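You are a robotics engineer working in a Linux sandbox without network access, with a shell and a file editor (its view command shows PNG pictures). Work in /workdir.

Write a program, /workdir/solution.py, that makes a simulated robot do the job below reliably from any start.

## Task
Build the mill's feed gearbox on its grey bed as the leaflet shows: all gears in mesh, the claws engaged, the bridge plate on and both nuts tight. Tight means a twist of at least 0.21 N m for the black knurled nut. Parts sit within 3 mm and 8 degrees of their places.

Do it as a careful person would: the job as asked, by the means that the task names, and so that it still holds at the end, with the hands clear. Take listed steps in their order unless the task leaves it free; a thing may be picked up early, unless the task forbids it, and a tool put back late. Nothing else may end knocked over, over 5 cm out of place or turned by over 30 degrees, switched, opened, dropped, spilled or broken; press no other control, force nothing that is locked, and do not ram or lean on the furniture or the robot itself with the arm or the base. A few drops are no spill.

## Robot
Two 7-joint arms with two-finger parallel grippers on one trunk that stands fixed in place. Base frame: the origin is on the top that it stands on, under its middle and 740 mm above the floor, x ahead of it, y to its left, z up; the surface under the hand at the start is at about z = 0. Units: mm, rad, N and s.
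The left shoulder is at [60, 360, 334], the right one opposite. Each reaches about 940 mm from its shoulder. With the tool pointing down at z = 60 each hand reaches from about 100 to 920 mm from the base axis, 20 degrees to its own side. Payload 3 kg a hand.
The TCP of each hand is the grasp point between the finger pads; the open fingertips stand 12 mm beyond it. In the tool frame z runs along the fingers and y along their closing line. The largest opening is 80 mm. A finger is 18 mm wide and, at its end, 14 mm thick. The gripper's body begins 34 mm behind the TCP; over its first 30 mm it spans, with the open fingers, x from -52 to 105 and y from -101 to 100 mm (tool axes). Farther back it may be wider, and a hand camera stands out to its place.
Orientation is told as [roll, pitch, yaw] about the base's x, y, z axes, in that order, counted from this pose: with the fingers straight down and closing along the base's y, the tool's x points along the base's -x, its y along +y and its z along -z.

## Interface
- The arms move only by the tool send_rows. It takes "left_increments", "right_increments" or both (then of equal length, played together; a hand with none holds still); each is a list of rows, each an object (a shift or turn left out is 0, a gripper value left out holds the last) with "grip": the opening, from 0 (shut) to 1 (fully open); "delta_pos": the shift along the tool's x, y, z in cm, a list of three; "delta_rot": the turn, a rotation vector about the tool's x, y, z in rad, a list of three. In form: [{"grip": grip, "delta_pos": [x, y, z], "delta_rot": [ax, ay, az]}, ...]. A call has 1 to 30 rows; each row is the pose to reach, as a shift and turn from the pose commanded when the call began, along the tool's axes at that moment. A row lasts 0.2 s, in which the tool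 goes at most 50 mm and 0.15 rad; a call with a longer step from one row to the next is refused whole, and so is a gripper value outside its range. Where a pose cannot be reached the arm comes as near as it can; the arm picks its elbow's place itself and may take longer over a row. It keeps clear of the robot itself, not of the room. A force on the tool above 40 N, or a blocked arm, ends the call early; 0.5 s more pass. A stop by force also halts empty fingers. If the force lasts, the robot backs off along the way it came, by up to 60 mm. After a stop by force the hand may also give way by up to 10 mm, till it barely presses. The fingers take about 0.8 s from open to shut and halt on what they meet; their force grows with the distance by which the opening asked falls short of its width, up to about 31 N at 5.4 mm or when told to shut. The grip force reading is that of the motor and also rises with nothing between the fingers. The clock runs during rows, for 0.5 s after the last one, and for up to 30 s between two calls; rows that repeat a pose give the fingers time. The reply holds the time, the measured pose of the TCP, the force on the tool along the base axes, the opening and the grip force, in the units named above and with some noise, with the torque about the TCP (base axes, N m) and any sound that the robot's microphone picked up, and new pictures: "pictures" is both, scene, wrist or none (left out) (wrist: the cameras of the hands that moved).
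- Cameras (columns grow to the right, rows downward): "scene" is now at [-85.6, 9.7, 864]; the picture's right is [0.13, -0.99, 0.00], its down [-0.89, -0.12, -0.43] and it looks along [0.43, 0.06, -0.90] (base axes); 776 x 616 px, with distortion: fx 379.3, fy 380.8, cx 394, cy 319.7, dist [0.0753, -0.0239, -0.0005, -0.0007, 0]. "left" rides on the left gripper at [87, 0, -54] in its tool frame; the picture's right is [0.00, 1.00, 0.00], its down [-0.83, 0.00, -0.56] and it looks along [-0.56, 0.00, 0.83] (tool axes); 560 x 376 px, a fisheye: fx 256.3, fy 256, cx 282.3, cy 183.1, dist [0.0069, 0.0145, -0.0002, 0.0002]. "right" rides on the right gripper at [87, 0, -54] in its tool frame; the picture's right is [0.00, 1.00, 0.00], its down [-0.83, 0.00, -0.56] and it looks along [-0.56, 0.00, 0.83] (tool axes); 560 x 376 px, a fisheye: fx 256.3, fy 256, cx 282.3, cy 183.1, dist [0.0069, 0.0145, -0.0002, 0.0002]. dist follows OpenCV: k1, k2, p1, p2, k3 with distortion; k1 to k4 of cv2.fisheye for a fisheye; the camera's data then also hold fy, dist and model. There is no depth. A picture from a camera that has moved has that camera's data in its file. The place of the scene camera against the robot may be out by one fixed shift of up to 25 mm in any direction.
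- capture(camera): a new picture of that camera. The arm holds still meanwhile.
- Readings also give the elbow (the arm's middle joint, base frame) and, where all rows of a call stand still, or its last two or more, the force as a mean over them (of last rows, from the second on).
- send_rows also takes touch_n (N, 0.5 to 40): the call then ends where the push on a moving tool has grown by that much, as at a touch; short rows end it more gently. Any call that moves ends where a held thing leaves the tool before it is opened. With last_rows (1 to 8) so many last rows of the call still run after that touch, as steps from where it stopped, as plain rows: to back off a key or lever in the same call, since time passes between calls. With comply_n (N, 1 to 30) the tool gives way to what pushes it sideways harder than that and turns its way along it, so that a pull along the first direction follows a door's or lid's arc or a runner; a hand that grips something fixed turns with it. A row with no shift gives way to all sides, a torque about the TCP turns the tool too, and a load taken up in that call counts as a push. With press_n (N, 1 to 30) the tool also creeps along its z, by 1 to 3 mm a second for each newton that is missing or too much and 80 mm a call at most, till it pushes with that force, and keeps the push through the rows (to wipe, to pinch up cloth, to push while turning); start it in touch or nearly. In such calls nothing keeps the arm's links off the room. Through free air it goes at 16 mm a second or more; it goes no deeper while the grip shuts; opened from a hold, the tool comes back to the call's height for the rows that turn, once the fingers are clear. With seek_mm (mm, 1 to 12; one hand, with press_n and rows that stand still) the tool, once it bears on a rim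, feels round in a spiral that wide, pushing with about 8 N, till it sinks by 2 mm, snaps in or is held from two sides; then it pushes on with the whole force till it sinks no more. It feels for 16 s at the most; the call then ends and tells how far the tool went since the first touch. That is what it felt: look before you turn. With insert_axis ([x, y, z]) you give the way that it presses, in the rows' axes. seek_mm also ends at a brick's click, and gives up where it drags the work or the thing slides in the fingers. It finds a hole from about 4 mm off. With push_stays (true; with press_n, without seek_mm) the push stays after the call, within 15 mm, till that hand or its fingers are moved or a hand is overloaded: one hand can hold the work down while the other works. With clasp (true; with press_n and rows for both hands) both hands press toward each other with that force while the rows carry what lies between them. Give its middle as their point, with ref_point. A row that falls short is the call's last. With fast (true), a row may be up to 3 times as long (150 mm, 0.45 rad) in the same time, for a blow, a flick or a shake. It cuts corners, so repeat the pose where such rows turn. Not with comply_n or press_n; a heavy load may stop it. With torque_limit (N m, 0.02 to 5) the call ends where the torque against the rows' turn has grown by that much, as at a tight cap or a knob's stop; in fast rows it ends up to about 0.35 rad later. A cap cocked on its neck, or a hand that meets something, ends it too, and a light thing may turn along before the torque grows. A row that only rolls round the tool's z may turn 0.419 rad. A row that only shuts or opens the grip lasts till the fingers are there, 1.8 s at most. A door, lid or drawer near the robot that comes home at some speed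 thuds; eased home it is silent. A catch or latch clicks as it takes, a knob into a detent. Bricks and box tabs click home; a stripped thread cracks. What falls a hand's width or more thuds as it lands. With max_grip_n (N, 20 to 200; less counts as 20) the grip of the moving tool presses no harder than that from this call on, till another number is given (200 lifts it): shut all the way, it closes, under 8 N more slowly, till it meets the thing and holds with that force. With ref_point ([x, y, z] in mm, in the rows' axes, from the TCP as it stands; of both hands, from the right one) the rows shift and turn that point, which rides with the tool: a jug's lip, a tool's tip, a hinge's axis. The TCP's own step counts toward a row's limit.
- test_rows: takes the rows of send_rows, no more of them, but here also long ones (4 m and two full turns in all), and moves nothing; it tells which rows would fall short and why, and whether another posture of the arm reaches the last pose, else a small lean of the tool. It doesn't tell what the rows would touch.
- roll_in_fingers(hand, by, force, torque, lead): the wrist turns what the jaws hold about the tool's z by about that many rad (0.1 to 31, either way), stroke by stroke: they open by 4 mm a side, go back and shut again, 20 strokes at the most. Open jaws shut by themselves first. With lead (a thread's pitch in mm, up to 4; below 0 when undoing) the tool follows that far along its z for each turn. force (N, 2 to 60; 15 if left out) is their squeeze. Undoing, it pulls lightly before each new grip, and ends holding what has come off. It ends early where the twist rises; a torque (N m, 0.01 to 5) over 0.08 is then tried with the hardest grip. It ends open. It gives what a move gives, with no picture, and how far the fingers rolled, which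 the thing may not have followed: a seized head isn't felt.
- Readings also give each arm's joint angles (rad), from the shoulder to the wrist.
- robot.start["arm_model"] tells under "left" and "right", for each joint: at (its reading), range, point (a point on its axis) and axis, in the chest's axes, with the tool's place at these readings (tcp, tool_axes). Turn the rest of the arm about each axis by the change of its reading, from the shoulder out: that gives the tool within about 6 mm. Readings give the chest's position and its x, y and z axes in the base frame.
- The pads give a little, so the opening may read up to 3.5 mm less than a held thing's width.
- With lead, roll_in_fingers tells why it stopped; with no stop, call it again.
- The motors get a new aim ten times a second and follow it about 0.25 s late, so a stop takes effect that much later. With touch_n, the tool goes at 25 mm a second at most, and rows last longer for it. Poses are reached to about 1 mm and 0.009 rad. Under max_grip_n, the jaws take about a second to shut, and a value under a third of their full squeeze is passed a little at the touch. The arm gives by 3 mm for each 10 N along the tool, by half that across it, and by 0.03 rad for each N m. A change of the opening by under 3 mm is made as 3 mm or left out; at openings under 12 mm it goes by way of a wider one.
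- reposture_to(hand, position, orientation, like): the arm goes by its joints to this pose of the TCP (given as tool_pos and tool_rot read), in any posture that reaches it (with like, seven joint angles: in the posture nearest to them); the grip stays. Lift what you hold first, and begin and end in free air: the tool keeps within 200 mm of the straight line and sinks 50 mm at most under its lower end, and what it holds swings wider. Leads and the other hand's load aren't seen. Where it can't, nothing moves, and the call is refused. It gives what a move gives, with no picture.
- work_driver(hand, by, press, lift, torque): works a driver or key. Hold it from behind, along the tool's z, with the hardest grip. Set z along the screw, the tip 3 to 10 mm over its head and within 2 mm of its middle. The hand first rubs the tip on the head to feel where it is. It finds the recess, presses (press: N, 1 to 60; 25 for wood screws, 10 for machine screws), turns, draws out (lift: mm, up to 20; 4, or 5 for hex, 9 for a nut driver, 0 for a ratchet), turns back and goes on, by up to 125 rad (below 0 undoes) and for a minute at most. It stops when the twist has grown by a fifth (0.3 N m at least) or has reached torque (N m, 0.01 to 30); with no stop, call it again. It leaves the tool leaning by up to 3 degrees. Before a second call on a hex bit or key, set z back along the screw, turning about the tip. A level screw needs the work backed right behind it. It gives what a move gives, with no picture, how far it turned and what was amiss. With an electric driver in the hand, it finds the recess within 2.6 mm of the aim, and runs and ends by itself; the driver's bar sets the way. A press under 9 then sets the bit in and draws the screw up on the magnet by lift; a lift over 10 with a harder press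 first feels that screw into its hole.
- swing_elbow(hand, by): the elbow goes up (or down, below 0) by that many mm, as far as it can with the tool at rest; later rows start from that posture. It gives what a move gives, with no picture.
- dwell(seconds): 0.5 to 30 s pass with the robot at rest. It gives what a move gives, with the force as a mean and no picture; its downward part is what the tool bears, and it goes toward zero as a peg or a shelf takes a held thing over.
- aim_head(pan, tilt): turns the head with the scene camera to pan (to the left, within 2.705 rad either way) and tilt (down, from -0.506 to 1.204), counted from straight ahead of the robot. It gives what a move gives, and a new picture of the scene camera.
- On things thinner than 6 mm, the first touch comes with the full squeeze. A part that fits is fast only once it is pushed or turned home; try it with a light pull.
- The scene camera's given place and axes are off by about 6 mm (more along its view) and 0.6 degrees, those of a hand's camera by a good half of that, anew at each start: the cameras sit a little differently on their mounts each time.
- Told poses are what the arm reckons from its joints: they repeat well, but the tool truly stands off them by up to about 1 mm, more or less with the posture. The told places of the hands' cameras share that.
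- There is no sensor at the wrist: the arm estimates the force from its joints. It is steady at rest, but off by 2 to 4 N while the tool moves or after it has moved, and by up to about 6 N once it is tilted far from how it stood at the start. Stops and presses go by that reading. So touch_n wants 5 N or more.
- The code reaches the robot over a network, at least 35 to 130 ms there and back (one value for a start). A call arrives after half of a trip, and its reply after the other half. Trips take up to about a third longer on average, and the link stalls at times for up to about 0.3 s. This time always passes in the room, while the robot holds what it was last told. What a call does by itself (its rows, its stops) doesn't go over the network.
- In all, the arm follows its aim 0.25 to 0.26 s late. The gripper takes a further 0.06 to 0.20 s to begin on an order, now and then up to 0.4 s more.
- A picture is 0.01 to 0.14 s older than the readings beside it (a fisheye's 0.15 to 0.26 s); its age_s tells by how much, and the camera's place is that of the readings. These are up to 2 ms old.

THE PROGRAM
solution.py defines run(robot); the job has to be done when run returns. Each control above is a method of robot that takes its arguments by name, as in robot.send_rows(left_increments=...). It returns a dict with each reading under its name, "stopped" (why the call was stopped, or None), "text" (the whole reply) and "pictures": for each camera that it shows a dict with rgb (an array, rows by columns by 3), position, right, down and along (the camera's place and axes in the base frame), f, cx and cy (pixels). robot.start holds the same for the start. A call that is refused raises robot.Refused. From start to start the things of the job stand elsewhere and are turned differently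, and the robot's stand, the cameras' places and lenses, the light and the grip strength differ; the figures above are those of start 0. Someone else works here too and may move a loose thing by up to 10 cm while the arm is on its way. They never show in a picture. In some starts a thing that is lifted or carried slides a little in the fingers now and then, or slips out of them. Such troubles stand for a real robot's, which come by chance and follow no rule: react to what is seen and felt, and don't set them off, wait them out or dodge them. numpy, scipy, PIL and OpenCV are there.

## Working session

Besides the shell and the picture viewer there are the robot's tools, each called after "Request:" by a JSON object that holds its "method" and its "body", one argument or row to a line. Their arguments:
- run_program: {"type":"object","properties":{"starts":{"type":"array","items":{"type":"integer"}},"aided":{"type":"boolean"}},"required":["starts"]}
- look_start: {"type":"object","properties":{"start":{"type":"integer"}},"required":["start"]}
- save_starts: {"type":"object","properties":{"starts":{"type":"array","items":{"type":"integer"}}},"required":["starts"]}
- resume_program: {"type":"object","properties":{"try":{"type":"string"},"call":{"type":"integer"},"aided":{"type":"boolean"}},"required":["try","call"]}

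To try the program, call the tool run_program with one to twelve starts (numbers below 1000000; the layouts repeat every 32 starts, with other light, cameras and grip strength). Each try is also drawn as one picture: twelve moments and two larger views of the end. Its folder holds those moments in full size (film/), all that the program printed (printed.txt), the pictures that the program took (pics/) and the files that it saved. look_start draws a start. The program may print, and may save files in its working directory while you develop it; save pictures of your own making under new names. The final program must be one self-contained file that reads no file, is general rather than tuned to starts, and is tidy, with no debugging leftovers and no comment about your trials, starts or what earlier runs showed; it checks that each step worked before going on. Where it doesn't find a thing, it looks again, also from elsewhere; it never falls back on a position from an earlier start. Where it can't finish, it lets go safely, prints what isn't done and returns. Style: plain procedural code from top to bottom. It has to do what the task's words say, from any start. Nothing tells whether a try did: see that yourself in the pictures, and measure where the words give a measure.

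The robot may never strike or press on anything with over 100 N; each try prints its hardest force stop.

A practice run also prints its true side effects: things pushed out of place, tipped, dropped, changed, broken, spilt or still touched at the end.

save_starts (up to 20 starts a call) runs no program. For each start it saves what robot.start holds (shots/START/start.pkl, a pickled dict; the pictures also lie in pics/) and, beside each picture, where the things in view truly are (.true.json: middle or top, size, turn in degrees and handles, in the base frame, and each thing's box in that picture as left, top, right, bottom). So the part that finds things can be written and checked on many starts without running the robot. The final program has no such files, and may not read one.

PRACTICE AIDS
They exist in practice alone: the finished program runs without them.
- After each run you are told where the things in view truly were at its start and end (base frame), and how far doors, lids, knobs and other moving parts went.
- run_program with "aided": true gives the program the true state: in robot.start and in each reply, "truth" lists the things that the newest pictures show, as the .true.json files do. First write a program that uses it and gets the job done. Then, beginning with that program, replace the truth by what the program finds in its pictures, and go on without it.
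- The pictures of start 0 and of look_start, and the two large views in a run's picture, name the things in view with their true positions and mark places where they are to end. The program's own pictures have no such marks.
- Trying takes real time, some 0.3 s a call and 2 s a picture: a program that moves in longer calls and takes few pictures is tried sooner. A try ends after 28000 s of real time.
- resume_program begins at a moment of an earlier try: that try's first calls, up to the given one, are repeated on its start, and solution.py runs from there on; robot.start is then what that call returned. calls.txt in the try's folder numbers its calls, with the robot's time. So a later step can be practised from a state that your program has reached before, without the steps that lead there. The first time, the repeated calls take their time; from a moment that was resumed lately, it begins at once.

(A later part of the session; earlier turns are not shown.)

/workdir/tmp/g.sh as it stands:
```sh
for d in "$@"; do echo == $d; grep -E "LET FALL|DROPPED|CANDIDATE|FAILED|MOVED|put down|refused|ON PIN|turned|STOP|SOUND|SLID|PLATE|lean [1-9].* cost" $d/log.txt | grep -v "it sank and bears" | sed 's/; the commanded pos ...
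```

Request:
{"method": "run_program", "body": {
  "starts": [114,115,116,117,118,119,120,121,122,123,124,140],
  "aided": true
}}

```text
start 114: the program ran to its end; ended at 748 s after 488 calls; force stops 0; side effects: none; picture: runs/042_start114/film.png
truly, at the start (base frame, mm): steel axle middle [217.0, 289.0, 44.0], turned -87.0 degrees; flanged bush middle [240.0, 360.0, 24.0], turned 153.0 degrees; steel axle middle [219.0, 249.0, 44.0], turned -87.0 degrees; flanged bush middle [405.0, 180.0, 24.0], turned 164.0 degrees; steel axle middle [221.0, 209.0, 44.0], turned -87.0 degrees; flanged bush middle [82.0, 198.0, 24.0], turned 127.0 degrees; black gear middle [157.0, -80.0, 21.0], turned 44.0 degrees; steel gear middle [288.0, -166.0, 12.0], turned 145.0 degrees; brass gear middle [68.0, -150.0, 12.0], turned -81.0 degrees; short spacer middle [460.0, 154.0, 12.0], turned -126.0 degrees; cream gear middle [426.0, -133.0, 9.0], turned -177.0 degrees; blue pillar middle [359.0, 281.0, 24.0], turned 147.0 degrees; blue pillar middle [359.0, 362.0, 24.0], turned 15.0 degrees; bridge plate middle [348.0, 97.0, 5.0], turned 95.0 degrees; black knurled nut middle [280.0, 444.0, 9.0], turned -49.0 degrees; black knurled nut middle [400.0, -281.0, 9.0], turned -149.0 degrees
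truly, at the end (base frame, mm): steel axle middle [267.0, 5.0, 43.0], turned -56.0 degrees; flanged bush middle [267.0, 58.0, 44.0], turned -171.0 degrees; steel axle middle [267.0, 58.0, 43.0], turned -147.0 degrees; steel axle middle [267.0, 110.0, 43.0], turned -118.0 degrees; flanged bush middle [267.0, 5.0, 44.0], turned -158.0 degrees; black gear middle [267.0, 110.0, 45.0], turned 91.0 degrees; steel gear middle [267.0, 58.0, 36.0], turned -169.0 degrees; brass gear middle [267.0, 58.0, 54.0], turned -60.0 degrees; cream gear middle [267.0, 6.0, 56.0], turned -177.0 degrees; blue pillar middle [267.0, 158.0, 44.0], turned 147.0 degrees; blue pillar middle [267.0, -57.0, 44.0], turned 30.0 degrees; bridge plate middle [380.0, 30.0, 5.0], turned 95.0 degrees; black knurled nut middle [280.0, 444.0, 9.0], turned -49.0 degrees; black knurled nut middle [400.0, -281.0, 9.0], turned -149.0 degrees; bridge clamp middle [237.0, 815.0, 10.0], turned -85.0 degrees; bridge clamp middle [237.0, 730.0, 10.0], turned -94.0 degrees
Stopped: no way to take the plate. Not done: plate, nut, nut.

start 115: the program ran to its end; ended at 1359 s after 793 calls; force stops 0; side effects: none; picture: runs/042_start115/film.png
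truly, at the start (base frame, mm): steel axle middle [164.0, 22.0, 44.0], turned -116.0 degrees; flanged bush middle [501.0, -9.0, 24.0], turned 67.0 degrees; steel axle middle [146.0, -14.0, 44.0], turned -116.0 degrees; flanged bush middle [117.0, -132.0, 24.0], turned 36.0 degrees; steel axle middle [129.0, -49.0, 44.0], turned -116.0 degrees; flanged bush middle [416.0, 180.0, 24.0], turned 92.0 degrees; black gear middle [207.0, -504.0, 21.0], turned 151.0 degrees; steel gear middle [226.0, -410.0, 12.0], turned -145.0 degrees; brass gear middle [167.0, -205.0, 12.0], turned -161.0 degrees; short spacer middle [236.0, -323.0, 12.0], turned -137.0 degrees; cream gear middle [442.0, -417.0, 9.0], turned -101.0 degrees; blue pillar middle [356.0, 101.0, 24.0], turned 160.0 degrees; blue pillar middle [118.0, 95.0, 24.0], turned -117.0 degrees; bridge plate middle [365.0, -147.0, 5.0], turned 92.0 degrees; black knurled nut middle [331.0, 159.0, 9.0], turned 167.0 degrees; black knurled nut middle [478.0, -277.0, 9.0], turned -67.0 degrees
truly, at the end (base frame, mm): black gear middle [267.0, -90.0, 45.0], turned 153.0 degrees; steel gear middle [267.0, -143.0, 36.0], turned -21.0 degrees; brass gear middle [267.0, -142.0, 54.0], turned -138.0 degrees; cream gear middle [267.0, -195.0, 56.0], turned -87.0 degrees; blue pillar middle [267.0, -43.0, 44.0], turned 159.0 degrees; blue pillar middle [267.0, -257.0, 44.0], turned 2.0 degrees; bridge plate middle [267.0, -151.0, 72.0], turned -90.0 degrees; black knurled nut middle [267.0, -257.0, 86.0], turned 136.0 degrees; black knurled nut middle [267.0, -43.0, 86.0], turned 10.0 degrees; axle stand middle [146.0, -13.0, 10.0], turned -116.0 degrees; black collar middle [242.0, -690.0, 6.0], turned -90.0 degrees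; gearbox leaflet middle [640.0, -24.0, 133.0], turned -89.0 degrees; graduated dial middle [252.0, -600.0, 10.0], turned -90.0 degrees
The gearbox is built.

start 116: the program ran to its end; ended at 1133 s after 695 calls; force stops 1, the hardest at 40 N; side effects: none; picture: runs/042_start116/film.png
truly, at the start (base frame, mm): steel axle middle [180.0, 139.0, 44.0], turned -113.0 degrees; flanged bush middle [505.0, 47.0, 24.0], turned 134.0 degrees; steel axle middle [165.0, 102.0, 44.0], turned -113.0 degrees; flanged bush middle [149.0, 250.0, 24.0], turned -150.0 degrees; steel axle middle [149.0, 65.0, 44.0], turned -113.0 degrees; flanged bush middle [378.0, 167.0, 24.0], turned 178.0 degrees; black gear middle [313.0, -318.0, 21.0], turned 160.0 degrees; steel gear middle [433.0, -328.0, 12.0], turned 3.0 degrees; brass gear middle [193.0, -336.0, 12.0], turned 136.0 degrees; short spacer middle [466.0, -121.0, 12.0], turned -127.0 degrees; cream gear middle [124.0, -66.0, 9.0], turned 121.0 degrees; blue pillar middle [380.0, 275.0, 24.0], turned -98.0 degrees; blue pillar middle [313.0, 232.0, 24.0], turned -6.0 degrees; bridge plate middle [349.0, -109.0, 5.0], turned -95.0 degrees; black knurled nut middle [411.0, 222.0, 9.0], turned 15.0 degrees; black knurled nut middle [479.0, -31.0, 9.0], turned 0.0 degrees
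truly, at the end (base frame, mm): steel axle middle [267.0, -95.0, 43.0], turned -143.0 degrees; flanged bush middle [267.0, -42.0, 44.0], turned 115.0 degrees; steel axle middle [267.0, -42.0, 43.0], turned -35.0 degrees; flanged bush middle [267.0, -95.0, 44.0], turned -89.0 degrees; steel axle middle [267.0, 10.0, 43.0], turned -114.0 degrees; flanged bush middle [267.0, 10.0, 44.0], turned 149.0 degrees; black gear middle [267.0, 11.0, 45.0], turned -30.0 degrees; steel gear middle [268.0, -42.0, 36.0], turned 100.0 degrees; brass gear middle [267.0, -42.0, 54.0], turned 119.0 degrees; short spacer middle [267.0, -95.0, 36.0], turned -52.0 degrees; cream gear middle [124.0, -66.0, 9.0], turned 121.0 degrees; blue pillar middle [380.0, 275.0, 24.0], turned -98.0 degrees; blue pillar middle [313.0, 232.0, 24.0], turned -6.0 degrees; bridge plate middle [440.0, 118.0, 5.0], turned 60.0 degrees; black knurled nut middle [411.0, 222.0, 9.0], turned 15.0 degrees; black knurled nut middle [479.0, -31.0, 9.0], turned 0.0 degrees
Stopped: the brass gear could not be set in. Not done: brass gear, cream gear, pillar, pillar, plate, nut, nut.

start 117: the program ran to its end; ended at 1273 s after 860 calls; force stops 0; side effects: none; picture: runs/042_start117/film.png
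truly, at the start (base frame, mm): steel axle middle [247.0, 811.0, 44.0], turned -87.0 degrees; flanged bush middle [161.0, 703.0, 24.0], turned 12.0 degrees; steel axle middle [249.0, 771.0, 44.0], turned -87.0 degrees; flanged bush middle [127.0, 630.0, 24.0], turned -63.0 degrees; steel axle middle [251.0, 731.0, 44.0], turned -87.0 degrees; flanged bush middle [331.0, 738.0, 24.0], turned -64.0 degrees; steel gear middle [189.0, 290.0, 12.0], turned 164.0 degrees; brass gear middle [103.0, 468.0, 12.0], turned 163.0 degrees; short spacer middle [355.0, 197.0, 12.0], turned -129.0 degrees; cream gear middle [469.0, 521.0, 9.0], turned -89.0 degrees; blue pillar middle [475.0, 594.0, 24.0], turned -55.0 degrees; blue pillar middle [43.0, 745.0, 24.0], turned -152.0 degrees; bridge plate middle [363.0, 540.0, 5.0], turned -103.0 degrees; black knurled nut middle [210.0, 607.0, 9.0], turned 53.0 degrees; black knurled nut middle [404.0, 745.0, 9.0], turned 58.0 degrees; axle stand middle [249.0, 771.0, 10.0], turned -87.0 degrees
truly, at the end (base frame, mm): black gear middle [268.0, 610.0, 45.0], turned -53.0 degrees; steel gear middle [506.0, 102.0, 12.0], turned 24.0 degrees; brass gear middle [400.0, 337.0, 12.0], turned 42.0 degrees; short spacer middle [355.0, 197.0, 12.0], turned -129.0 degrees; cream gear middle [469.0, 521.0, 9.0], turned -89.0 degrees; bridge plate middle [401.0, 918.0, 5.0], turned 0.0 degrees; black knurled nut middle [500.0, 277.0, 9.0], turned -23.0 degrees; red handwheel middle [398.0, 58.0, 34.0], turned -90.0 degrees; handwheel leaflet middle [632.0, -133.0, 133.0], turned -90.0 degrees; brass washer middle [402.0, -80.0, 3.0], turned -90.0 degrees
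Stopped: the steel gear could not be set in. Not done: steel gear, spacer, brass gear, cream gear, pillar, pillar, plate, nut, nut.

start 118: the program ran to its end; ended at 1299 s after 759 calls; force stops 0; side effects: none; picture: runs/042_start118/film.png
truly, at the start (base frame, mm): steel axle middle [190.0, 272.0, 44.0], turned -53.0 degrees; flanged bush middle [464.0, 117.0, 24.0], turned 111.0 degrees; steel axle middle [214.0, 240.0, 44.0], turned -53.0 degrees; flanged bush middle [354.0, 140.0, 24.0], turned -15.0 degrees; steel axle middle [238.0, 208.0, 44.0], turned -53.0 degrees; flanged bush middle [184.0, 113.0, 24.0], turned 154.0 degrees; black gear middle [383.0, -282.0, 21.0], turned -126.0 degrees; steel gear middle [474.0, -188.0, 12.0], turned 88.0 degrees; brass gear middle [154.0, -62.0, 12.0], turned 62.0 degrees; short spacer middle [209.0, -272.0, 12.0], turned -58.0 degrees; cream gear middle [470.0, -390.0, 9.0], turned 0.0 degrees; blue pillar middle [355.0, 288.0, 24.0], turned 161.0 degrees; blue pillar middle [356.0, 195.0, 24.0], turned 57.0 degrees; bridge plate middle [362.0, -100.0, 5.0], turned -94.0 degrees; black knurled nut middle [304.0, 283.0, 9.0], turned 7.0 degrees; black knurled nut middle [462.0, -82.0, 9.0], turned -104.0 degrees
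truly, at the end (base frame, mm): steel axle middle [267.0, -95.0, 43.0], turned -32.0 degrees; steel axle middle [267.0, -42.0, 43.0], turned -100.0 degrees; steel axle middle [267.0, 10.0, 43.0], turned -98.0 degrees; black gear middle [267.0, 11.0, 45.0], turned -95.0 degrees; steel gear middle [267.0, -42.0, 36.0], turned -152.0 degrees; brass gear middle [267.0, -42.0, 54.0], turned 100.0 degrees; cream gear middle [266.0, -94.0, 56.0], turned -29.0 degrees; blue pillar middle [267.0, -158.0, 44.0], turned 27.0 degrees; blue pillar middle [267.0, 58.0, 44.0], turned 43.0 degrees; bridge plate middle [267.0, -49.0, 72.0], turned -90.0 degrees; black knurled nut middle [267.0, -157.0, 86.0], turned 13.0 degrees; black knurled nut middle [267.0, 58.0, 86.0], turned -19.0 degrees; locating pin middle [257.0, 850.0, 26.0], turned -90.0 degrees; locating pin middle [257.0, 890.0, 26.0], turned -90.0 degrees; locating pin middle [257.0, 810.0, 26.0], turned -90.0 degrees; locating pin stand middle [257.0, 870.0, 10.0], turned -90.0 degrees
The gearbox is built.

start 119: the program ran to its end; ended at 1407 s after 795 calls; force stops 0; side effects: none; picture: runs/042_start119/film.png
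truly, at the start (base frame, mm): steel axle middle [213.0, 269.0, 44.0], turned -57.0 degrees; flanged bush middle [57.0, 84.0, 24.0], turned -108.0 degrees; steel axle middle [235.0, 236.0, 44.0], turned -57.0 degrees; flanged bush middle [322.0, 198.0, 24.0], turned -31.0 degrees; steel axle middle [256.0, 202.0, 44.0], turned -57.0 degrees; flanged bush middle [376.0, 204.0, 24.0], turned 152.0 degrees; black gear middle [441.0, -193.0, 21.0], turned -175.0 degrees; steel gear middle [117.0, -202.0, 12.0], turned -71.0 degrees; brass gear middle [335.0, -183.0, 12.0], turned 53.0 degrees; short spacer middle [317.0, -314.0, 12.0], turned -113.0 degrees; cream gear middle [124.0, -52.0, 9.0], turned 8.0 degrees; blue pillar middle [285.0, -43.0, 24.0], turned 173.0 degrees; blue pillar middle [99.0, 135.0, 24.0], turned 154.0 degrees; bridge plate middle [357.0, 26.0, 5.0], turned -85.0 degrees; black knurled nut middle [206.0, 385.0, 9.0], turned -39.0 degrees; black knurled nut middle [441.0, 25.0, 9.0], turned -159.0 degrees
truly, at the end (base frame, mm): flanged bush middle [217.0, 7.0, 44.0], turned -83.0 degrees; flanged bush middle [217.0, 60.0, 44.0], turned 78.0 degrees; black gear middle [218.0, 61.0, 45.0], turned -81.0 degrees; steel gear middle [217.0, 7.0, 36.0], turned -83.0 degrees; brass gear middle [217.0, 7.0, 54.0], turned 56.0 degrees; short spacer middle [217.0, -46.0, 36.0], turned -128.0 degrees; cream gear middle [217.0, -45.0, 56.0], turned -112.0 degrees; blue pillar middle [217.0, -108.0, 44.0], turned -113.0 degrees; blue pillar middle [217.0, 108.0, 44.0], turned 139.0 degrees; bridge plate middle [217.0, 0.0, 72.0], turned -90.0 degrees; black knurled nut middle [217.0, -107.0, 86.0], turned -12.0 degrees; black knurled nut middle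 [217.0, 107.0, 86.0], turned -54.0 degrees; gearbox leaflet middle [588.0, -17.0, 133.0], turned -89.0 degrees; graduated dial middle [202.0, -450.0, 10.0], turned -90.0 degrees; axle stand middle [234.0, 235.0, 10.0], turned -57.0 degrees
The gearbox is built.

start 120: the program ran to its end; ended at 1348 s after 780 calls; force stops 0; side effects: none; picture: runs/042_start120/film.png
truly, at the start (base frame, mm): steel axle middle [168.0, 249.0, 44.0], turned -106.0 degrees; flanged bush middle [178.0, -32.0, 24.0], turned 17.0 degrees; steel axle middle [157.0, 211.0, 44.0], turned -106.0 degrees; flanged bush middle [479.0, -44.0, 24.0], turned 46.0 degrees; steel axle middle [146.0, 173.0, 44.0], turned -106.0 degrees; flanged bush middle [271.0, 178.0, 24.0], turned 49.0 degrees; black gear middle [313.0, -338.0, 21.0], turned 87.0 degrees; steel gear middle [47.0, -201.0, 12.0], turned -67.0 degrees; brass gear middle [228.0, -269.0, 12.0], turned 68.0 degrees; short spacer middle [336.0, -142.0, 12.0], turned 111.0 degrees; cream gear middle [434.0, -237.0, 9.0], turned -169.0 degrees; blue pillar middle [152.0, 17.0, 24.0], turned -109.0 degrees; blue pillar middle [537.0, 249.0, 24.0], turned 25.0 degrees; bridge plate middle [399.0, 1.0, 5.0], turned -83.0 degrees; black knurled nut middle [260.0, 385.0, 9.0], turned 20.0 degrees; black knurled nut middle [425.0, 217.0, 9.0], turned -5.0 degrees
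truly, at the end (base frame, mm): steel axle middle [267.0, -95.0, 43.0], turned -61.0 degrees; flanged bush middle [267.0, 10.0, 44.0], turned 121.0 degrees; black gear middle [266.0, 10.0, 45.0], turned 84.0 degrees; steel gear middle [267.0, -43.0, 36.0], turned -99.0 degrees; brass gear middle [267.0, -43.0, 54.0], turned 143.0 degrees; short spacer middle [267.0, -94.0, 36.0], turned 21.0 degrees; cream gear middle [267.0, -95.0, 56.0], turned -109.0 degrees; blue pillar middle [267.0, 57.0, 44.0], turned 177.0 degrees; blue pillar middle [267.0, -158.0, 44.0], turned -5.0 degrees; bridge plate middle [267.0, -50.0, 72.0], turned -90.0 degrees; black knurled nut middle [267.0, -157.0, 86.0], turned 91.0 degrees; black knurled nut middle [267.0, 58.0, 86.0], turned -28.0 degrees; locating pin stand middle [257.0, 870.0, 10.0], turned -90.0 degrees; gearbox leaflet middle [631.0, -50.0, 133.0], turned -90.0 degrees; bridge clamp middle [237.0, 715.0, 10.0], turned -85.0 degrees; bored steel block middle [257.0, 1025.0, 18.0], turned 5.0 degrees
The gearbox is built.

start 121: the program ran to its end; ended at 1324 s after 791 calls; force stops 0; side effects: none; picture: runs/042_start121/film.png
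truly, at the start (base frame, mm): steel axle middle [247.0, 237.0, 44.0], turned -96.0 degrees; flanged bush middle [169.0, 276.0, 24.0], turned 126.0 degrees; steel axle middle [243.0, 197.0, 44.0], turned -96.0 degrees; flanged bush middle [136.0, 59.0, 24.0], turned 11.0 degrees; steel axle middle [238.0, 157.0, 44.0], turned -96.0 degrees; flanged bush middle [504.0, 237.0, 24.0], turned -145.0 degrees; black gear middle [336.0, -366.0, 21.0], turned 93.0 degrees; steel gear middle [63.0, -108.0, 12.0], turned -7.0 degrees; brass gear middle [376.0, -153.0, 12.0], turned 106.0 degrees; short spacer middle [453.0, -352.0, 12.0], turned 19.0 degrees; cream gear middle [423.0, -273.0, 9.0], turned -147.0 degrees; blue pillar middle [227.0, 90.0, 24.0], turned 56.0 degrees; blue pillar middle [458.0, -50.0, 24.0], turned -45.0 degrees; bridge plate middle [349.0, 41.0, 5.0], turned -74.0 degrees; black knurled nut middle [466.0, -105.0, 9.0], turned -52.0 degrees; black knurled nut middle [307.0, -232.0, 9.0], turned 107.0 degrees
truly, at the end (base frame, mm): flanged bush middle [267.0, -95.0, 44.0], turned 169.0 degrees; black gear middle [268.0, 10.0, 45.0], turned 94.0 degrees; steel gear middle [267.0, -42.0, 36.0], turned 99.0 degrees; brass gear middle [267.0, -42.0, 54.0], turned 112.0 degrees; short spacer middle [267.0, -94.0, 36.0], turned 79.0 degrees; cream gear middle [267.0, -94.0, 56.0], turned -117.0 degrees; blue pillar middle [267.0, -157.0, 44.0], turned -3.0 degrees; blue pillar middle [267.0, 57.0, 44.0], turned -30.0 degrees; bridge plate middle [267.0, -50.0, 72.0], turned -90.0 degrees; black knurled nut middle [267.0, 58.0, 86.0], turned 65.0 degrees; black knurled nut middle [267.0, -157.0, 86.0], turned -93.0 degrees; gearbox leaflet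 middle [637.0, -35.0, 133.0], turned -90.0 degrees; graduated dial middle [252.0, -500.0, 10.0], turned -90.0 degrees; axle stand middle [242.0, 195.0, 10.0], turned -96.0 degrees
The gearbox is built.

start 122: the program ran to its end; ended at 1257 s after 755 calls; force stops 0; side effects: none; picture: runs/042_start122/film.png
truly, at the start (base frame, mm): steel axle middle [247.0, 435.0, 44.0], turned -103.0 degrees; steel axle middle [238.0, 396.0, 44.0], turned -103.0 degrees; flanged bush middle [414.0, 269.0, 24.0], turned 75.0 degrees; steel axle middle [230.0, 357.0, 44.0], turned -103.0 degrees; flanged bush middle [343.0, 268.0, 24.0], turned -98.0 degrees; steel gear middle [281.0, -60.0, 12.0], turned -173.0 degrees; brass gear middle [289.0, -154.0, 12.0], turned 27.0 degrees; short spacer middle [476.0, 88.0, 12.0], turned -48.0 degrees; cream gear middle [391.0, -124.0, 9.0], turned -119.0 degrees; blue pillar middle [456.0, 396.0, 24.0], turned 180.0 degrees; blue pillar middle [459.0, 328.0, 24.0], turned 29.0 degrees; bridge plate middle [387.0, 62.0, 5.0], turned -102.0 degrees; black knurled nut middle [165.0, 313.0, 9.0], turned -98.0 degrees; gearbox leaflet middle [631.0, 150.0, 133.0], turned -90.0 degrees; axle stand middle [238.0, 396.0, 10.0], turned -103.0 degrees
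truly, at the end (base frame, mm): steel axle middle [267.0, 210.0, 43.0], turned 147.0 degrees; flanged bush middle [267.0, 210.0, 44.0], turned 112.0 degrees; steel axle middle [267.0, 158.0, 43.0], turned -99.0 degrees; steel axle middle [267.0, 105.0, 43.0], turned -73.0 degrees; black gear middle [267.0, 211.0, 45.0], turned 79.0 degrees; steel gear middle [268.0, 158.0, 36.0], turned 162.0 degrees; brass gear middle [268.0, 158.0, 54.0], turned -179.0 degrees; cream gear middle [267.0, 105.0, 56.0], turned -104.0 degrees; blue pillar middle [267.0, 42.0, 44.0], turned 135.0 degrees; blue pillar middle [267.0, 258.0, 44.0], turned -1.0 degrees; bridge plate middle [267.0, 151.0, 72.0], turned -90.0 degrees; black knurled nut middle [165.0, 313.0, 9.0], turned -98.0 degrees; black knurled nut middle [267.0, 258.0, 86.0], turned 152.0 degrees; axle stand middle [236.0, 395.0, 10.0], turned -101.0 degrees; gearbox leaflet middle [631.0, 150.0, 133.0], turned -90.0 degrees; bridge clamp middle [237.0, 830.0, 10.0], turned -94.0 degrees
Stopped: no way to take the nut. Not done: nut.

start 123: the program ran to its end; ended at 1471 s after 858 calls; force stops 0; side effects: none; picture: runs/042_start123/film.png
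truly, at the start (base frame, mm): steel axle middle [136.0, 56.0, 44.0], turned -77.0 degrees; flanged bush middle [194.0, -165.0, 24.0], turned -71.0 degrees; steel axle middle [144.0, 17.0, 44.0], turned -77.0 degrees; flanged bush middle [455.0, 149.0, 24.0], turned 81.0 degrees; steel axle middle [153.0, -22.0, 44.0], turned -77.0 degrees; flanged bush middle [214.0, 184.0, 24.0], turned 79.0 degrees; black gear middle [377.0, -465.0, 21.0], turned 156.0 degrees; steel gear middle [472.0, 30.0, 12.0], turned -175.0 degrees; brass gear middle [177.0, -330.0, 12.0], turned -107.0 degrees; short spacer middle [269.0, -281.0, 12.0], turned -22.0 degrees; cream gear middle [461.0, -357.0, 9.0], turned 174.0 degrees; blue pillar middle [217.0, 62.0, 24.0], turned -161.0 degrees; blue pillar middle [377.0, 258.0, 24.0], turned 69.0 degrees; bridge plate middle [362.0, -102.0, 5.0], turned 92.0 degrees; black knurled nut middle [181.0, 255.0, 9.0], turned -63.0 degrees; black knurled nut middle [305.0, 145.0, 9.0], turned -87.0 degrees
truly, at the end (base frame, mm): steel axle middle [267.0, -145.0, 43.0], turned -12.0 degrees; black gear middle [266.0, -39.0, 45.0], turned 151.0 degrees; steel gear middle [267.0, -92.0, 36.0], turned 138.0 degrees; brass gear middle [267.0, -92.0, 54.0], turned -82.0 degrees; cream gear middle [266.0, -145.0, 56.0], turned -139.0 degrees; blue pillar middle [267.0, -208.0, 44.0], turned 139.0 degrees; blue pillar middle [267.0, 7.0, 44.0], turned 39.0 degrees; bridge plate middle [267.0, -99.0, 72.0], turned -90.0 degrees; black knurled nut middle [267.0, -208.0, 86.0], turned 25.0 degrees; black knurled nut middle [267.0, 7.0, 86.0], turned -44.0 degrees; locating pin middle [257.0, 760.0, 26.0], turned -90.0 degrees; gearbox leaflet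 middle [634.0, -57.0, 133.0], turned -91.0 degrees; locating pin stand middle [257.0, 820.0, 10.0], turned -90.0 degrees; axle stand middle [144.0, 17.0, 10.0], turned -77.0 degrees; bored steel block middle [257.0, 975.0, 18.0], turned 5.0 degrees; bridge clamp middle [237.0, 665.0, 10.0], turned -85.0 degrees
The gearbox is built.

start 124: the program ran to its end; ended at 376 s after 262 calls; force stops 0; side effects: none; picture: runs/042_start124/film.png
truly, at the start (base frame, mm): steel axle middle [140.0, 161.0, 44.0], turned -70.0 degrees; flanged bush middle [187.0, -128.0, 24.0], turned 115.0 degrees; steel axle middle [153.0, 123.0, 44.0], turned -70.0 degrees; flanged bush middle [326.0, 168.0, 24.0], turned 57.0 degrees; steel axle middle [167.0, 86.0, 44.0], turned -70.0 degrees; flanged bush middle [70.0, 250.0, 24.0], turned 163.0 degrees; black gear middle [237.0, -260.0, 21.0], turned 113.0 degrees; steel gear middle [91.0, -227.0, 12.0], turned 151.0 degrees; brass gear middle [316.0, -320.0, 12.0], turned -79.0 degrees; short spacer middle [474.0, -373.0, 12.0], turned -118.0 degrees; cream gear middle [419.0, -216.0, 9.0], turned 41.0 degrees; blue pillar middle [444.0, 136.0, 24.0], turned -126.0 degrees; blue pillar middle [460.0, 34.0, 24.0], turned 40.0 degrees; bridge plate middle [335.0, -81.0, 5.0], turned -91.0 degrees; black knurled nut middle [408.0, 49.0, 9.0], turned 176.0 degrees; black knurled nut middle [394.0, -349.0, 9.0], turned 28.0 degrees
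truly, at the end (base frame, mm): steel axle middle [267.0, -95.0, 43.0], turned -99.0 degrees; flanged bush middle [267.0, -43.0, 44.0], turned 10.0 degrees; steel axle middle [267.0, -43.0, 43.0], turned -100.0 degrees; flanged bush middle [267.0, 10.0, 44.0], turned 133.0 degrees; steel axle middle [267.0, 10.0, 43.0], turned -100.0 degrees; flanged bush middle [70.0, 250.0, 24.0], turned 163.0 degrees; black gear middle [237.0, -260.0, 21.0], turned 113.0 degrees; steel gear middle [91.0, -227.0, 12.0], turned 151.0 degrees; brass gear middle [316.0, -320.0, 12.0], turned -79.0 degrees; short spacer middle [474.0, -373.0, 12.0], turned -118.0 degrees; cream gear middle [419.0, -216.0, 9.0], turned 41.0 degrees; blue pillar middle [444.0, 136.0, 24.0], turned -126.0 degrees; bridge plate middle [335.0, -81.0, 5.0], turned -91.0 degrees; black knurled nut middle [408.0, 49.0, 9.0], turned 176.0 degrees; black knurled nut middle [394.0, -349.0, 9.0], turned 28.0 degrees; axle stand middle [154.0, 122.0, 10.0], turned -70.0 degrees
Stopped: no way to take the bush. Not done: bush, black gear, steel gear, spacer, brass gear, cream gear, pillar, pillar, plate, nut, nut.

start 140: the program ran to its end; ended at 510 s after 316 calls; force stops 0; side effects: none; picture: runs/042_start140/film.png
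truly, at the start (base frame, mm): steel axle middle [263.0, 579.0, 44.0], turned -104.0 degrees; flanged bush middle [93.0, 543.0, 24.0], turned -107.0 degrees; steel axle middle [253.0, 540.0, 44.0], turned -104.0 degrees; flanged bush middle [458.0, 340.0, 24.0], turned 85.0 degrees; steel axle middle [243.0, 501.0, 44.0], turned -104.0 degrees; flanged bush middle [348.0, 641.0, 24.0], turned 150.0 degrees; black gear middle [397.0, -75.0, 21.0], turned -34.0 degrees; steel gear middle [276.0, 10.0, 12.0], turned 14.0 degrees; short spacer middle [184.0, 290.0, 12.0], turned 140.0 degrees; cream gear middle [388.0, 18.0, 9.0], turned 17.0 degrees; blue pillar middle [214.0, 377.0, 24.0], turned 112.0 degrees; blue pillar middle [341.0, 460.0, 24.0], turned 9.0 degrees; bridge plate middle [392.0, 287.0, 5.0], turned 91.0 degrees; black knurled nut middle [432.0, 485.0, 9.0], turned -70.0 degrees; black knurled nut middle [177.0, 60.0, 9.0], turned 3.0 degrees; gearbox leaflet middle [607.0, 188.0, 133.0], turned -91.0 degrees
truly, at the end (base frame, mm): steel axle middle [267.0, 310.0, 43.0], turned 168.0 degrees; flanged bush middle [267.0, 205.0, 44.0], turned 163.0 degrees; steel axle middle [267.0, 257.0, 43.0], turned 147.0 degrees; flanged bush middle [266.0, 310.0, 44.0], turned -81.0 degrees; steel axle middle [267.0, 205.0, 43.0], turned -148.0 degrees; flanged bush middle [267.0, 257.0, 44.0], turned 119.0 degrees; black gear middle [266.0, 311.0, 45.0], turned 36.0 degrees; steel gear middle [267.0, 257.0, 36.0], turned 29.0 degrees; brass gear middle [44.0, 106.0, 12.0], turned 71.0 degrees; short spacer middle [184.0, 290.0, 12.0], turned 140.0 degrees; cream gear middle [388.0, 18.0, 9.0], turned 17.0 degrees; blue pillar middle [214.0, 377.0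, 24.0], turned 112.0 degrees; blue pillar middle [341.0, 460.0, 24.0], turned 9.0 degrees; bridge plate middle [392.0, 287.0, 5.0], turned 91.0 degrees; black knurled nut middle [432.0, 485.0, 9.0], turned -70.0 degrees; black knurled nut middle [177.0, 60.0, 9.0], turned 3.0 degrees
Stopped: no way to take the spacer. Not done: spacer, brass gear, cream gear, pillar, pillar, plate, nut, nut.
```

```bash
cd /workdir && f(){ grep -vE "try lean|way not clear|  stroke" runs/042_start$1/log.txt | sed 's/; the commanded pose.*measured one//; s/stopped in row [0-9]* ([a-z]* hand)://; s/  */ /g' | cut -c1-200; }; echo 114; f 114 | grep -iE "plate|later" ; echo 122; f 122 | grep -A8 "^later"| head -30; echo 124; f 124 | grep -A4 "^later"| head;  f 124 | tail -n 3; echo 140; f 140 | grep -A5 "^later" | head -30
```

```text
114
stock plate [348. 97.93 0. ] 0.86 err 0.9
later plate [348. 97.93 0. ] None
('plate', -7.5, 68.0) left (0.0, 3.141592653589793, 0.0, 44.0, 0) [348. 97.93 0. ] lean 0.00 cost 10.2 True t 134.4
 plate holes [ 60. 7.5 -45. 107.5 -107.5] [0.58 1.41 0. ]
later plate [347.51 97.37 0. ] None
('plate', -7.5, 68.0) left (0.0, 0.0, 0.0, 44.0, 20) [347.51 97.37 0. ] lean 0.00 cost 11.7 True t 166.8
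 plate holes [ 60. 7.5 -45. 107.5] [0.13 1.22 0. ]
later plate [347.65 97.42 0. ] None
('plate', -7.5, 68.0) right (0.0, 3.141592653589793, 0.0, 44.0, -20) [347.65 97.42 0. ] lean 0.00 cost 17.0 True t 200.3
 PLATE 0.8316904902458191 [379.65 29.42 0. ] 1.6500000000000001 [([380.0, 30.0, 5.0], 0)]
later plate [379.65 29.42 0. ] None
('plate', -7.5, 68.0) left (0.0, 3.141592653589793, 0.0, 44.0, 0) [379.65 29.42 0. ] lean 0.00 cost 1.2 True t 232.3
 plate holes [ 60. 7.5 -45. 107.5 -107.5] [0.56 0.85 0. ]
122
later nut [166. 312.84 0. ] None
('axle', 52.5, 5.0) left (0.55, 0.0, 0.0, 24.0, -34) [248.76 433.87 6. ] lean 0.00 cost 6.1 True t 148.8
 fit axle [248.06 436.07 6. ] moved [-0.7 2.2 0. ] 0.00 score 0.54 truth 1.5
 grip left width 9.4 [ 0.04 0.73 -0.13]
 down [ 0.4 -0.05 5.1 ] stopped in row 15 [-0.5, 0.1, 1.0]
SAVE step1 t 203.4
('axle', 0.0, 5.0) left (0.55, 0.0, 0.0, 24.0, -34) [240. 394.84 6. ] lean 0.00 cost 12.1 True t 203.4
 fit axle [238.8 396.04 6. ] moved [-1.2 1.2 0. ] 0.00 score 0.61 truth 2.1
 grip left width 9.2 [0. 0.06 0.07]
124
later bush [ 70. 249.52 0. ] None
later plate [334. -80.48 0. ] None
('axle', 52.5, 5.0) right (0.0, 0.0, 0.0, 24.0, 0) [166.93 85.67 6. ] lean 0.00 cost 1.0 True t 136.7
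 fit axle [167.23 85.77 6. ] moved [0.3 0.1 0. ] 0.00 score 0.77 truth 0.3
 grip right width 9.2 [0.07 0.53 0.2 ]
 down [0.36 0.18 5.1 ] [-1.7, 0.3, 2.2]
 grip left width 15.3 [ 0.1 0.08 -0.3 ]
 down [ 0.14 0.32 19.8 ] stopped in row 9 ( [0.5, 1.7, 1.5]
SAVE step5 t 373.3
140
later spacer [184. 289.65 0. ] None
('spacer', -52.5, 24.0) left (0.7, 0.0, 0.0, 38.0, -18) [184. 289.65 0. ] lean 0.00 cost 35.0 True t 158.2
 test_rows left [184.22 288.83 28.98] row 2 (row 2: the arm would meet the robot's body; short by 132.0 mm and 0.0 rad; no clear posture reaches the
later spacer [184. 289.65 0. ] None
later pillar [216. 375.65 0. ] None
('axle', 52.5, 5.0) left (0.35, 0.0, 0.0, 24.0, -22) [262.76 578.68 6. ] lean 0.00 cost 11.7 True t 179.4
 fit axle [261.96 579.18 6. ] moved [-0.8 0.5 0. ] 0.00 score 0.60 truth 1.1
 grip left width 9.4 [ 0.24 -0.08 -0.06]
 down [0.08 0.18 5. ] stopped in row 15 [0.5, 0.1, 3.2]
SAVE step1 t 215.3
```

```bash
cd /workdir && f(){ grep -vE "try lean|way not clear|  stroke" runs/042_start$1/log.txt | sed 's/; the commanded pose.*measured one//; s/stopped in row [0-9]* ([a-z]* hand)://; s/  */ /g' | cut -c1-170; }; echo 116; f 116 | grep -A32 -m1 "^('brass" ; echo 117; f 117 | grep -A28 -m1 "^('steel"; f 117 | tail -n 12
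```

```text
116
('brass gear', 0.0, 42.0) right (0.85, 0.0, 0.0, 58.0, -14) [ 194. -334.24 0. ] lean 0.00 cost 18.5 True t 139.6
 test_rows right [ 196.17 -332.06 21.68] row 2 (row 2: the arm would meet the robot's body; short by 131.0 mm and 0.0 rad; another posture of the arm r
 test_rows right [ 196.66 -335.77 21.68] row 2 (row 2: the arm would meet the robot's body; short by 134.0 mm and 0.0 rad; another posture of the arm r
 fit brass gear [ 193.2 -335.94 0. ] moved [-0.8 -1.7 0. ] 0.00 score 0.73 truth 0.2
 grip right width 43.3 [-0.37 0.14 -0.18]
 down [-0.33 0.16 0.2 ] stopped in row 6 ( [0.7, 4.3, -0.4]
 put down brass gear [ 439.67 -202.15 0. ] yaw 0.00 lean 0.00 cost 8.5 z 0.0
later plate [ 348. -108.24 0. ] None
('plate', -7.5, 68.0) right (0.0, 0.0, 0.0, 44.0, 0) [ 348. -108.24 0. ] lean 0.00 cost 10.0 True t 205.7
 plate holes [ 60. 7.5 -45. 107.5] [0.2 0.63 0. ]
 grip right width 29.6 [ 0.21 -0.28 0. ]
 down [ 0.17 0.52 -0.1 ] stopped in row 24 [-1.0, 0.4, 0.6]
 put down plate [440.17 118.22 0. ] yaw 4.19 lean 0.00 cost 11.7 z 0.0
('axle', 52.5, 5.0) right (0.0, 0.0, 0.0, 24.0, 0) [151.51 62.48 6. ] lean 0.00 cost 1.1 True t 243.6
 fit axle [149.11 65.08 6. ] moved [-2.4 2.6 0. ] 0.00 score 0.67 truth 0.1
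 grip right width 9.1 [-0.21 0.22 -0.2 ]
 down [0.16 0.28 5.1 ] [-1.1, 0.0, 2.3]
SAVE step1 t 275.5
('axle', 0.0, 5.0) right (0.0, 0.0, 0.0, 24.0, 0) [166. 99.76 6. ] lean 0.00 cost 1.1 True t 275.5
 fit axle [164.5 101.66 6. ] moved [-1.5 1.9 0. ] 0.00 score 0.70 truth 0.6
 grip right width 9.1 [-0.1 -0.06 0.2 ]
 down [0.06 0.19 5. ] stopped in row 15 [-1.1, 1.0, 0.7]
SAVE step2 t 302.8
('axle', -52.5, 5.0) right (0.0, 0.0, 0.0, 24.0, 0) [180.49 137.04 6. ] lean 0.00 cost 1.2 True t 302.8
 fit axle [179.49 138.24 6. ] moved [-1. 1.2 0. ] 0.00 score 0.59 truth 0.6
 grip right width 9.1 [-0.49 -0.04 -0.3 ]
 down [0.15 0.11 4.8 ] stopped in row 15 [-1.0, 1.4, 0.8]
SAVE step3 t 330.6
('bush', 52.5, 20.0) left (0.0, 0.0, 0.0, 30.0, 0) [376. 165.76 0. ] lean 0.00 cost 2.6 True t 330.6
 fit bush [376.9 167.76 0. ] moved [0.9 2. 0. ] 0.00 score 0.95 truth 1.3
 grip left width 15.6 [ 0.3 -0.36 -0.3 ]
 down [ 0.2 0.34 19.6 ] [-0.8, 0.7, 3.7]
SAVE step4 t 371.1
117
('steel gear', 0.0, 24.0) left (0.85, 0.0, 0.0, 88.0, -10) [188. 291.31 0. ] lean 0.00 cost 24.7 False t 450.4
 fit steel gear [188.9 290.91 0. ] moved [ 0.9 -0.4 0. ] 0.00 score 0.51 truth 0.9
 CANDIDATE steel gear [188. 291.31 0. ] 1.15 [188.7 289.91 11.5 ] lean 3.14 yaw 0.00 truly [([189.0, 290.0, 12.0], 0)]
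('steel gear', 0.0, 24.0) left (0.95, 0.0, 0.0, 88.5, 4) [188.7 289.91 23. ] lean 3.14 cost 71.0 False t 481.8
 fit steel gear [188.5 290.61 23. ] moved [-0.2 0.7 0. ] 0.00 score 0.59 truth 0.8
 grip left width 61.1 [0.28 0.05 0.8 ]
 PICK FAILED [0.28 0.05 0.8 ] None 61.1
('steel gear', 0.0, 24.0) left (0.85, 0.0, 0.0, 88.5, 4) [188.5 290.61 23. ] lean 3.14 cost 86.3 False t 504.1
 fit steel gear [188.5 289.81 23. ] moved [ 0. -0.8 0. ] 0.00 score 0.65 truth 0.5
 grip left width 73.6 [0.54 0.23 0.2 ]
 down [-0.14 0.08 39.25] stopped in row 6 ( [0.8, -1.9, -1.2]
 put down steel gear [519.86 177.39 37. ] yaw 4.44 lean 1.57 cost 4.6 z 37.0
 CANDIDATE steel gear [516.78 166.31 0. ] 0.99 [547.58 220.31 11.5 ] lean 3.14 yaw 0.00 truly [([548.0, 220.0, 12.0], 180)]
('steel gear', 0.0, 24.0) left (0.85, 0.0, 0.0, 88.5, 4) [547.58 220.31 23. ] lean 3.14 cost 64.4 False t 554.9
 fit steel gear [548.38 221.21 23. ] moved [0.8 0.9 0. ] 0.00 score 0.64 truth 1.3
 grip left width 74.2 [ 0.16 -0.14 0. ]
 down [-0.22 -0.68 37.16] stopped in row 6 ( [1.0, -1.4, -0.9]
 put down steel gear [519.78 176.63 37. ] yaw 4.44 lean 1.57 cost 4.6 z 37.0
 CANDIDATE steel gear [516.71 165.55 0. ] 0.82 [492.61 123.95 11.5 ] lean 3.14 yaw 0.00 truly [([493.0, 123.0, 12.0], 180)]
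('steel gear', 0.0, 24.0) left (0.85, 0.0, 0.0, 88.5, 4) [492.61 123.95 23. ] lean 3.14 cost 61.2 False t 610.2
 fit steel gear [493.01 122.15 23. ] moved [ 0.4 -1.8 0. ] 0.00 score 0.63 truth 0.9
 grip left width 73.9 [ 0.5 -0.12 0.2 ]
 down [ 0.34 0.13 36.88] stopped in row 23 [0.7, -1.4, -0.6]
 put down steel gear [520.34 177.45 37. ] yaw 4.44 lean 1.57 cost 4.6 z 37.0
 CANDIDATE steel gear [517.26 166.37 0. ] 0.77 [512.96 108.27 11.5 ] lean 3.14 yaw 0.00 truly [([514.0, 109.0, 12.0], 180)]
('steel gear', 0.0, 24.0) left (0.95, 0.0, 0.0, 88.5, 4) [512.96 108.27 23. ] lean 3.14 cost 64.2 False t 663.7
 fit steel gear [513.76 108.07 23. ] moved [ 0.8 -0.2 0. ] 0.00 score 0.49 truth 1.0
 grip left width 73.9 [ 0.57 -0.04 0.8 ]
 down [ 0.67 -0.49 37.16] stopped in row 6 ( [0.3, -2.7, -0.1]
('steel gear', 0.0, 24.0) left (0.95, 0.0, 0.0, 88.5, 4) [488.94 127.23 23. ] lean 3.14 cost 60.3 False t 1158.9
 fit steel gear [488.94 126.43 23. ] moved [ 0. -0.8 0. ] 0.00 score 0.49 truth 1.2
 grip left width 74.2 [ 0.1 0.15 -0.1 ]
 down [-0.28 -0.42 37.2 ] stopped in row 5 ( [0.7, -0.5, -1.4]
 put down steel gear [519.72 176.9 37. ] yaw 4.44 lean 1.57 cost 3.8 z 37.0
 CANDIDATE steel gear [516.64 165.82 0. ] 0.85 [509.14 121.82 11.5 ] lean 3.14 yaw 0.00 truly [([510.0, 121.0, 12.0], 180)]
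('steel gear', 0.0, 24.0) left (0.85, 0.0, 0.0, 88.5, 4) [509.14 121.82 23. ] lean 3.14 cost 60.3 False t 1213.4
 fit steel gear [509.54 120.32 23. ] moved [ 0.4 -1.5 0. ] 0.00 score 0.61 truth 0.8
 grip left width 73.9 [0.36 0.11 0.4 ]
 down [-0.02 0.36 36.95] stopped in row 4 ( [-0.2, -1.8, 0.8]
 put down steel gear [519.98 177.67 37. ] yaw 4.44 lean 1.57 cost 4.6 z 37.0
 CANDIDATE steel gear [516.91 166.59 0. ] 0.73 [505.01 102.49 11.5 ] lean 3.14 yaw 0.00 truly [([506.0, 102.0, 12.0], 180)]
```

```bash
cd /workdir && f(){ grep -vE "way not clear|  stroke" runs/042_start$1/log.txt | sed 's/; the commanded pose.*measured one//; s/stopped in row [0-9]* ([a-z]* hand)://; s/  */ /g' | cut -c1-170; }; echo 116; f 116 | grep -v "try lean" | grep -A30 "SAVE step9" ; echo 117; f 117 | grep -A8 -m1 "^('steel"; echo 114;  f 114 | sed -n 18,50p
```

```text
116
SAVE step9 t 643.1
('brass gear', 0.0, 42.0) right (0.0, 0.0, 0.0, 58.0, 0) [ 439.67 -202.15 0. ] lean 0.00 cost 1.4 True t 643.1
 fit brass gear [ 438.97 -202.95 0. ] moved [-0.7 -0.8 0. ] 0.00 score 0.78 truth 0.1
 grip right width 43.3 [0.03 0.05 0. ]
 down [ 0.57 -0.17 49.7 ] stopped in row 4 ( [-1.0, 0.7, -0.3]
 SEEK [269.07 -40.41 50.2 ] 688.3 None
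 down [-0.4 -0.2 49.9] stopped in row 4 ( [-3.5, -0.6, -0.9]
 down [ 0.9 -0.11 50.9 ] stopped in row 3 ( [-3.5, 0.4, -0.7]
 down [-0.09 -0.05 45.3 ] stopped in row 3 ( [-1.7, 0.4, -0.4]
 SEEK [267.18 -43.35 44.6 ] 723.5 None
 down [-0.02 0.26 44.6 ] stopped in row 4 ( [-0.9, 1.9, 0.6]
 down [-0.18 0.23 44.6 ] stopped in row 3 ( [-1.5, 1.0, 0.4]
 down [-0.03 0.01 44.6 ] stopped in row 4 ( [-0.3, 1.5, -0.4]
 down [-0.09 0.19 44.6 ] stopped in row 4 ( [0.0, 0.1, -0.1]
 ON PIN brass gear [266.97 -42.3 49.4 ] 0.60 0.45 [([267.0, -43.0, 54.0], [42.0, 66.0], 0, 123.0)]
('brass gear', 0.0, 42.0) right (0.0, 0.0, 0.0, 58.0, 0) [266.97 -42.3 49.4 ] lean 0.00 cost 1.3 True t 757.9
 fit brass gear [261.97 -45.3 49.4 ] moved [-5. -3. 0.] 0.00 score 0.65 truth 5.5
 grip right width 34.6 [3.43 0. 1.2 ]
 PICK FAILED [3.43 0. 1.2 ] None 34.6
('brass gear', 0.0, 42.0) left (0.0, 0.0, 0.0, 58.0, 0) [261.97 -45.3 49.4 ] lean 0.00 cost 16.8 True t 777.7
 fit brass gear [264.27 -37.8 49.4 ] moved [2.3 7.5 0. ] 0.00 score 0.58 truth 4.5
 grip left width 24.3 [ 1.73 -1.4 2.7 ]
 PICK FAILED [ 1.73 -1.4 2.7 ] None 24.3
('brass gear', 0.0, 42.0) right (0.0, 0.0, 0.0, 38.0, 0) [264.27 -37.8 49.4 ] lean 0.00 cost 32.2 True t 805.7
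 fit brass gear [270.67 -43.2 49.4 ] moved [ 6.4 -5.4 0. ] 0.00 score 0.61 truth 4.8
 grip right width 8.7 [-0.77 -0.5 0.5 ]
 PICK FAILED [-0.77 -0.5 0.5 ] None 8.7
('brass gear', 0.0, 42.0) left (0.0, 0.0, 0.0, 38.0, 0) [270.67 -43.2 49.4 ] lean 0.00 cost 48.2 True t 832.2
 fit brass gear [266.47 -36.6 49.4 ] moved [-4.2 6.6 0. ] 0.00 score 0.60 truth 5.4
 grip left width 9.1 [-0.47 -0.8 0.5 ]
 PICK FAILED [-0.47 -0.8 0.5 ] None 9.1
117
('steel gear', 0.0, 24.0) left (0.85, 0.0, 0.0, 88.0, -10) [188. 291.31 0. ] lean 0.00 cost 24.7 False t 450.4
 fit steel gear [188.9 290.91 0. ] moved [ 0.9 -0.4 0. ] 0.00 score 0.51 truth 0.9
 try lean 0.00 yaw 0.00 floor 0 [189. 291.01 11.5 ] filled 0.73 [0.52] [0.25] spread 0.0 => 0.98
 try lean 1.57 yaw 1.31 floor 0 [193.1 310.41 37. ] filled 0.48 [0.41] [0.13] spread 0.0 => 0.61
 try lean 3.14 yaw 0.00 floor 0 [188.8 290.11 11.5 ] filled 0.70 [0.65] [0.29] spread 0.0 => 0.98
 try lean 1.57 yaw 3.93 floor 0 [176.8 277.81 37. ] filled 0.43 [0.38] [0.08] spread 0.0 => 0.51
 try lean 0.00 yaw 0.00 floor 0 [188.4 290.01 11.5 ] filled 0.76 [0.52 0.57] [0.28 0.34] spread 0.8 => 1.06
 try lean 1.57 yaw 2.36 floor 0 [174.2 301.81 37. ] filled 0.38 [0.41 0.42] [0.15 0.17] spread 0.4 => 0.54
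 try lean 3.14 yaw 0.00 floor 0 [188.7 289.91 11.5 ] filled 0.70 [0.75 0.82] [0.43 0.5 ] spread 0.5 => 1.15
114
stock nut [280. 443.93 0. ] 0.69 err 0.1
stock nut [ 398. -280.07 0. ] 0.65 err 2.2
SAVE survey t 134.4
later plate [348. 97.93 0. ] None
('plate', -7.5, 68.0) left (0.0, 3.141592653589793, 0.0, 44.0, 0) [348. 97.93 0. ] lean 0.00 cost 10.2 True t 134.4
 plate holes [ 60. 7.5 -45. 107.5 -107.5] [0.58 1.41 0. ]
later plate [347.51 97.37 0. ] None
('plate', -7.5, 68.0) left (0.0, 0.0, 0.0, 44.0, 20) [347.51 97.37 0. ] lean 0.00 cost 11.7 True t 166.8
 plate holes [ 60. 7.5 -45. 107.5] [0.13 1.22 0. ]
 TOUCHED 0.0 [ 0.39 -0.2 8.5 ] True
 TOUCHED 0.9 [ 0.89 -0.1 8.5 ] True
 TOUCHED -0.9 [-1.11 0.1 8.5 ] True
 TOUCHED 1.8 [ 2.19 -0.7 8.6 ] True
 TOUCHED -1.8 [-2.31 1.1 8.4 ] True
 PICK FAILED [-2.41 0.9 12.5 ] None 44.1
later plate [347.65 97.42 0. ] None
('plate', -7.5, 68.0) right (0.0, 3.141592653589793, 0.0, 44.0, -20) [347.65 97.42 0. ] lean 0.00 cost 17.0 True t 200.3
 test_rows right [181.79 207.4 260. ] row 1 (row 1: the arm would meet the other arm; short by 83.0 mm and 0.14 rad; no clear posture reaches the la
 PLATE 0.8316904902458191 [379.65 29.42 0. ] 1.6500000000000001 [([380.0, 30.0, 5.0], 0)]
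later plate [379.65 29.42 0. ] None
('plate', -7.5, 68.0) left (0.0, 3.141592653589793, 0.0, 44.0, 0) [379.65 29.42 0. ] lean 0.00 cost 1.2 True t 232.3
 plate holes [ 60. 7.5 -45. 107.5 -107.5] [0.56 0.85 0. ]
('axle', 52.5, 5.0) right (0.0, 0.0, 0.0, 24.0, 0) [221.17 207.94 6. ] lean 0.00 cost 1.9 True t 252.9
 fit axle [220.87 208.94 6. ] moved [-0.3 1. 0. ] 0.00 score 0.80 truth 0.1
 grip right width 9.1 [0.13 0.16 0.6 ]
 down [0.22 0.45 4.7 ] [-0.3, -2.5, 2.9]
SAVE step1 t 290.0
('axle', 0.0, 5.0) right (0.0, 0.0, 0.0, 24.0, 0) [220. 247.93 6. ] lean 0.00 cost 4.2 True t 290.0
 fit axle [219. 248.23 6. ] moved [-1. 0.3 0. ] 0.00 score 0.78 truth 0.2
 grip right width 9.1 [-0.2 0.37 0.4 ]
 down [-0.3 0.54 5. ] [-0.8, -3.2, 4.9]
SAVE step2 t 317.9
('axle', -52.5, 5.0) right (-0.35, 0.0, 0.0, 24.0, 22) [218.83 287.91 6. ] lean 0.00 cost 5.3 True t 317.9
```

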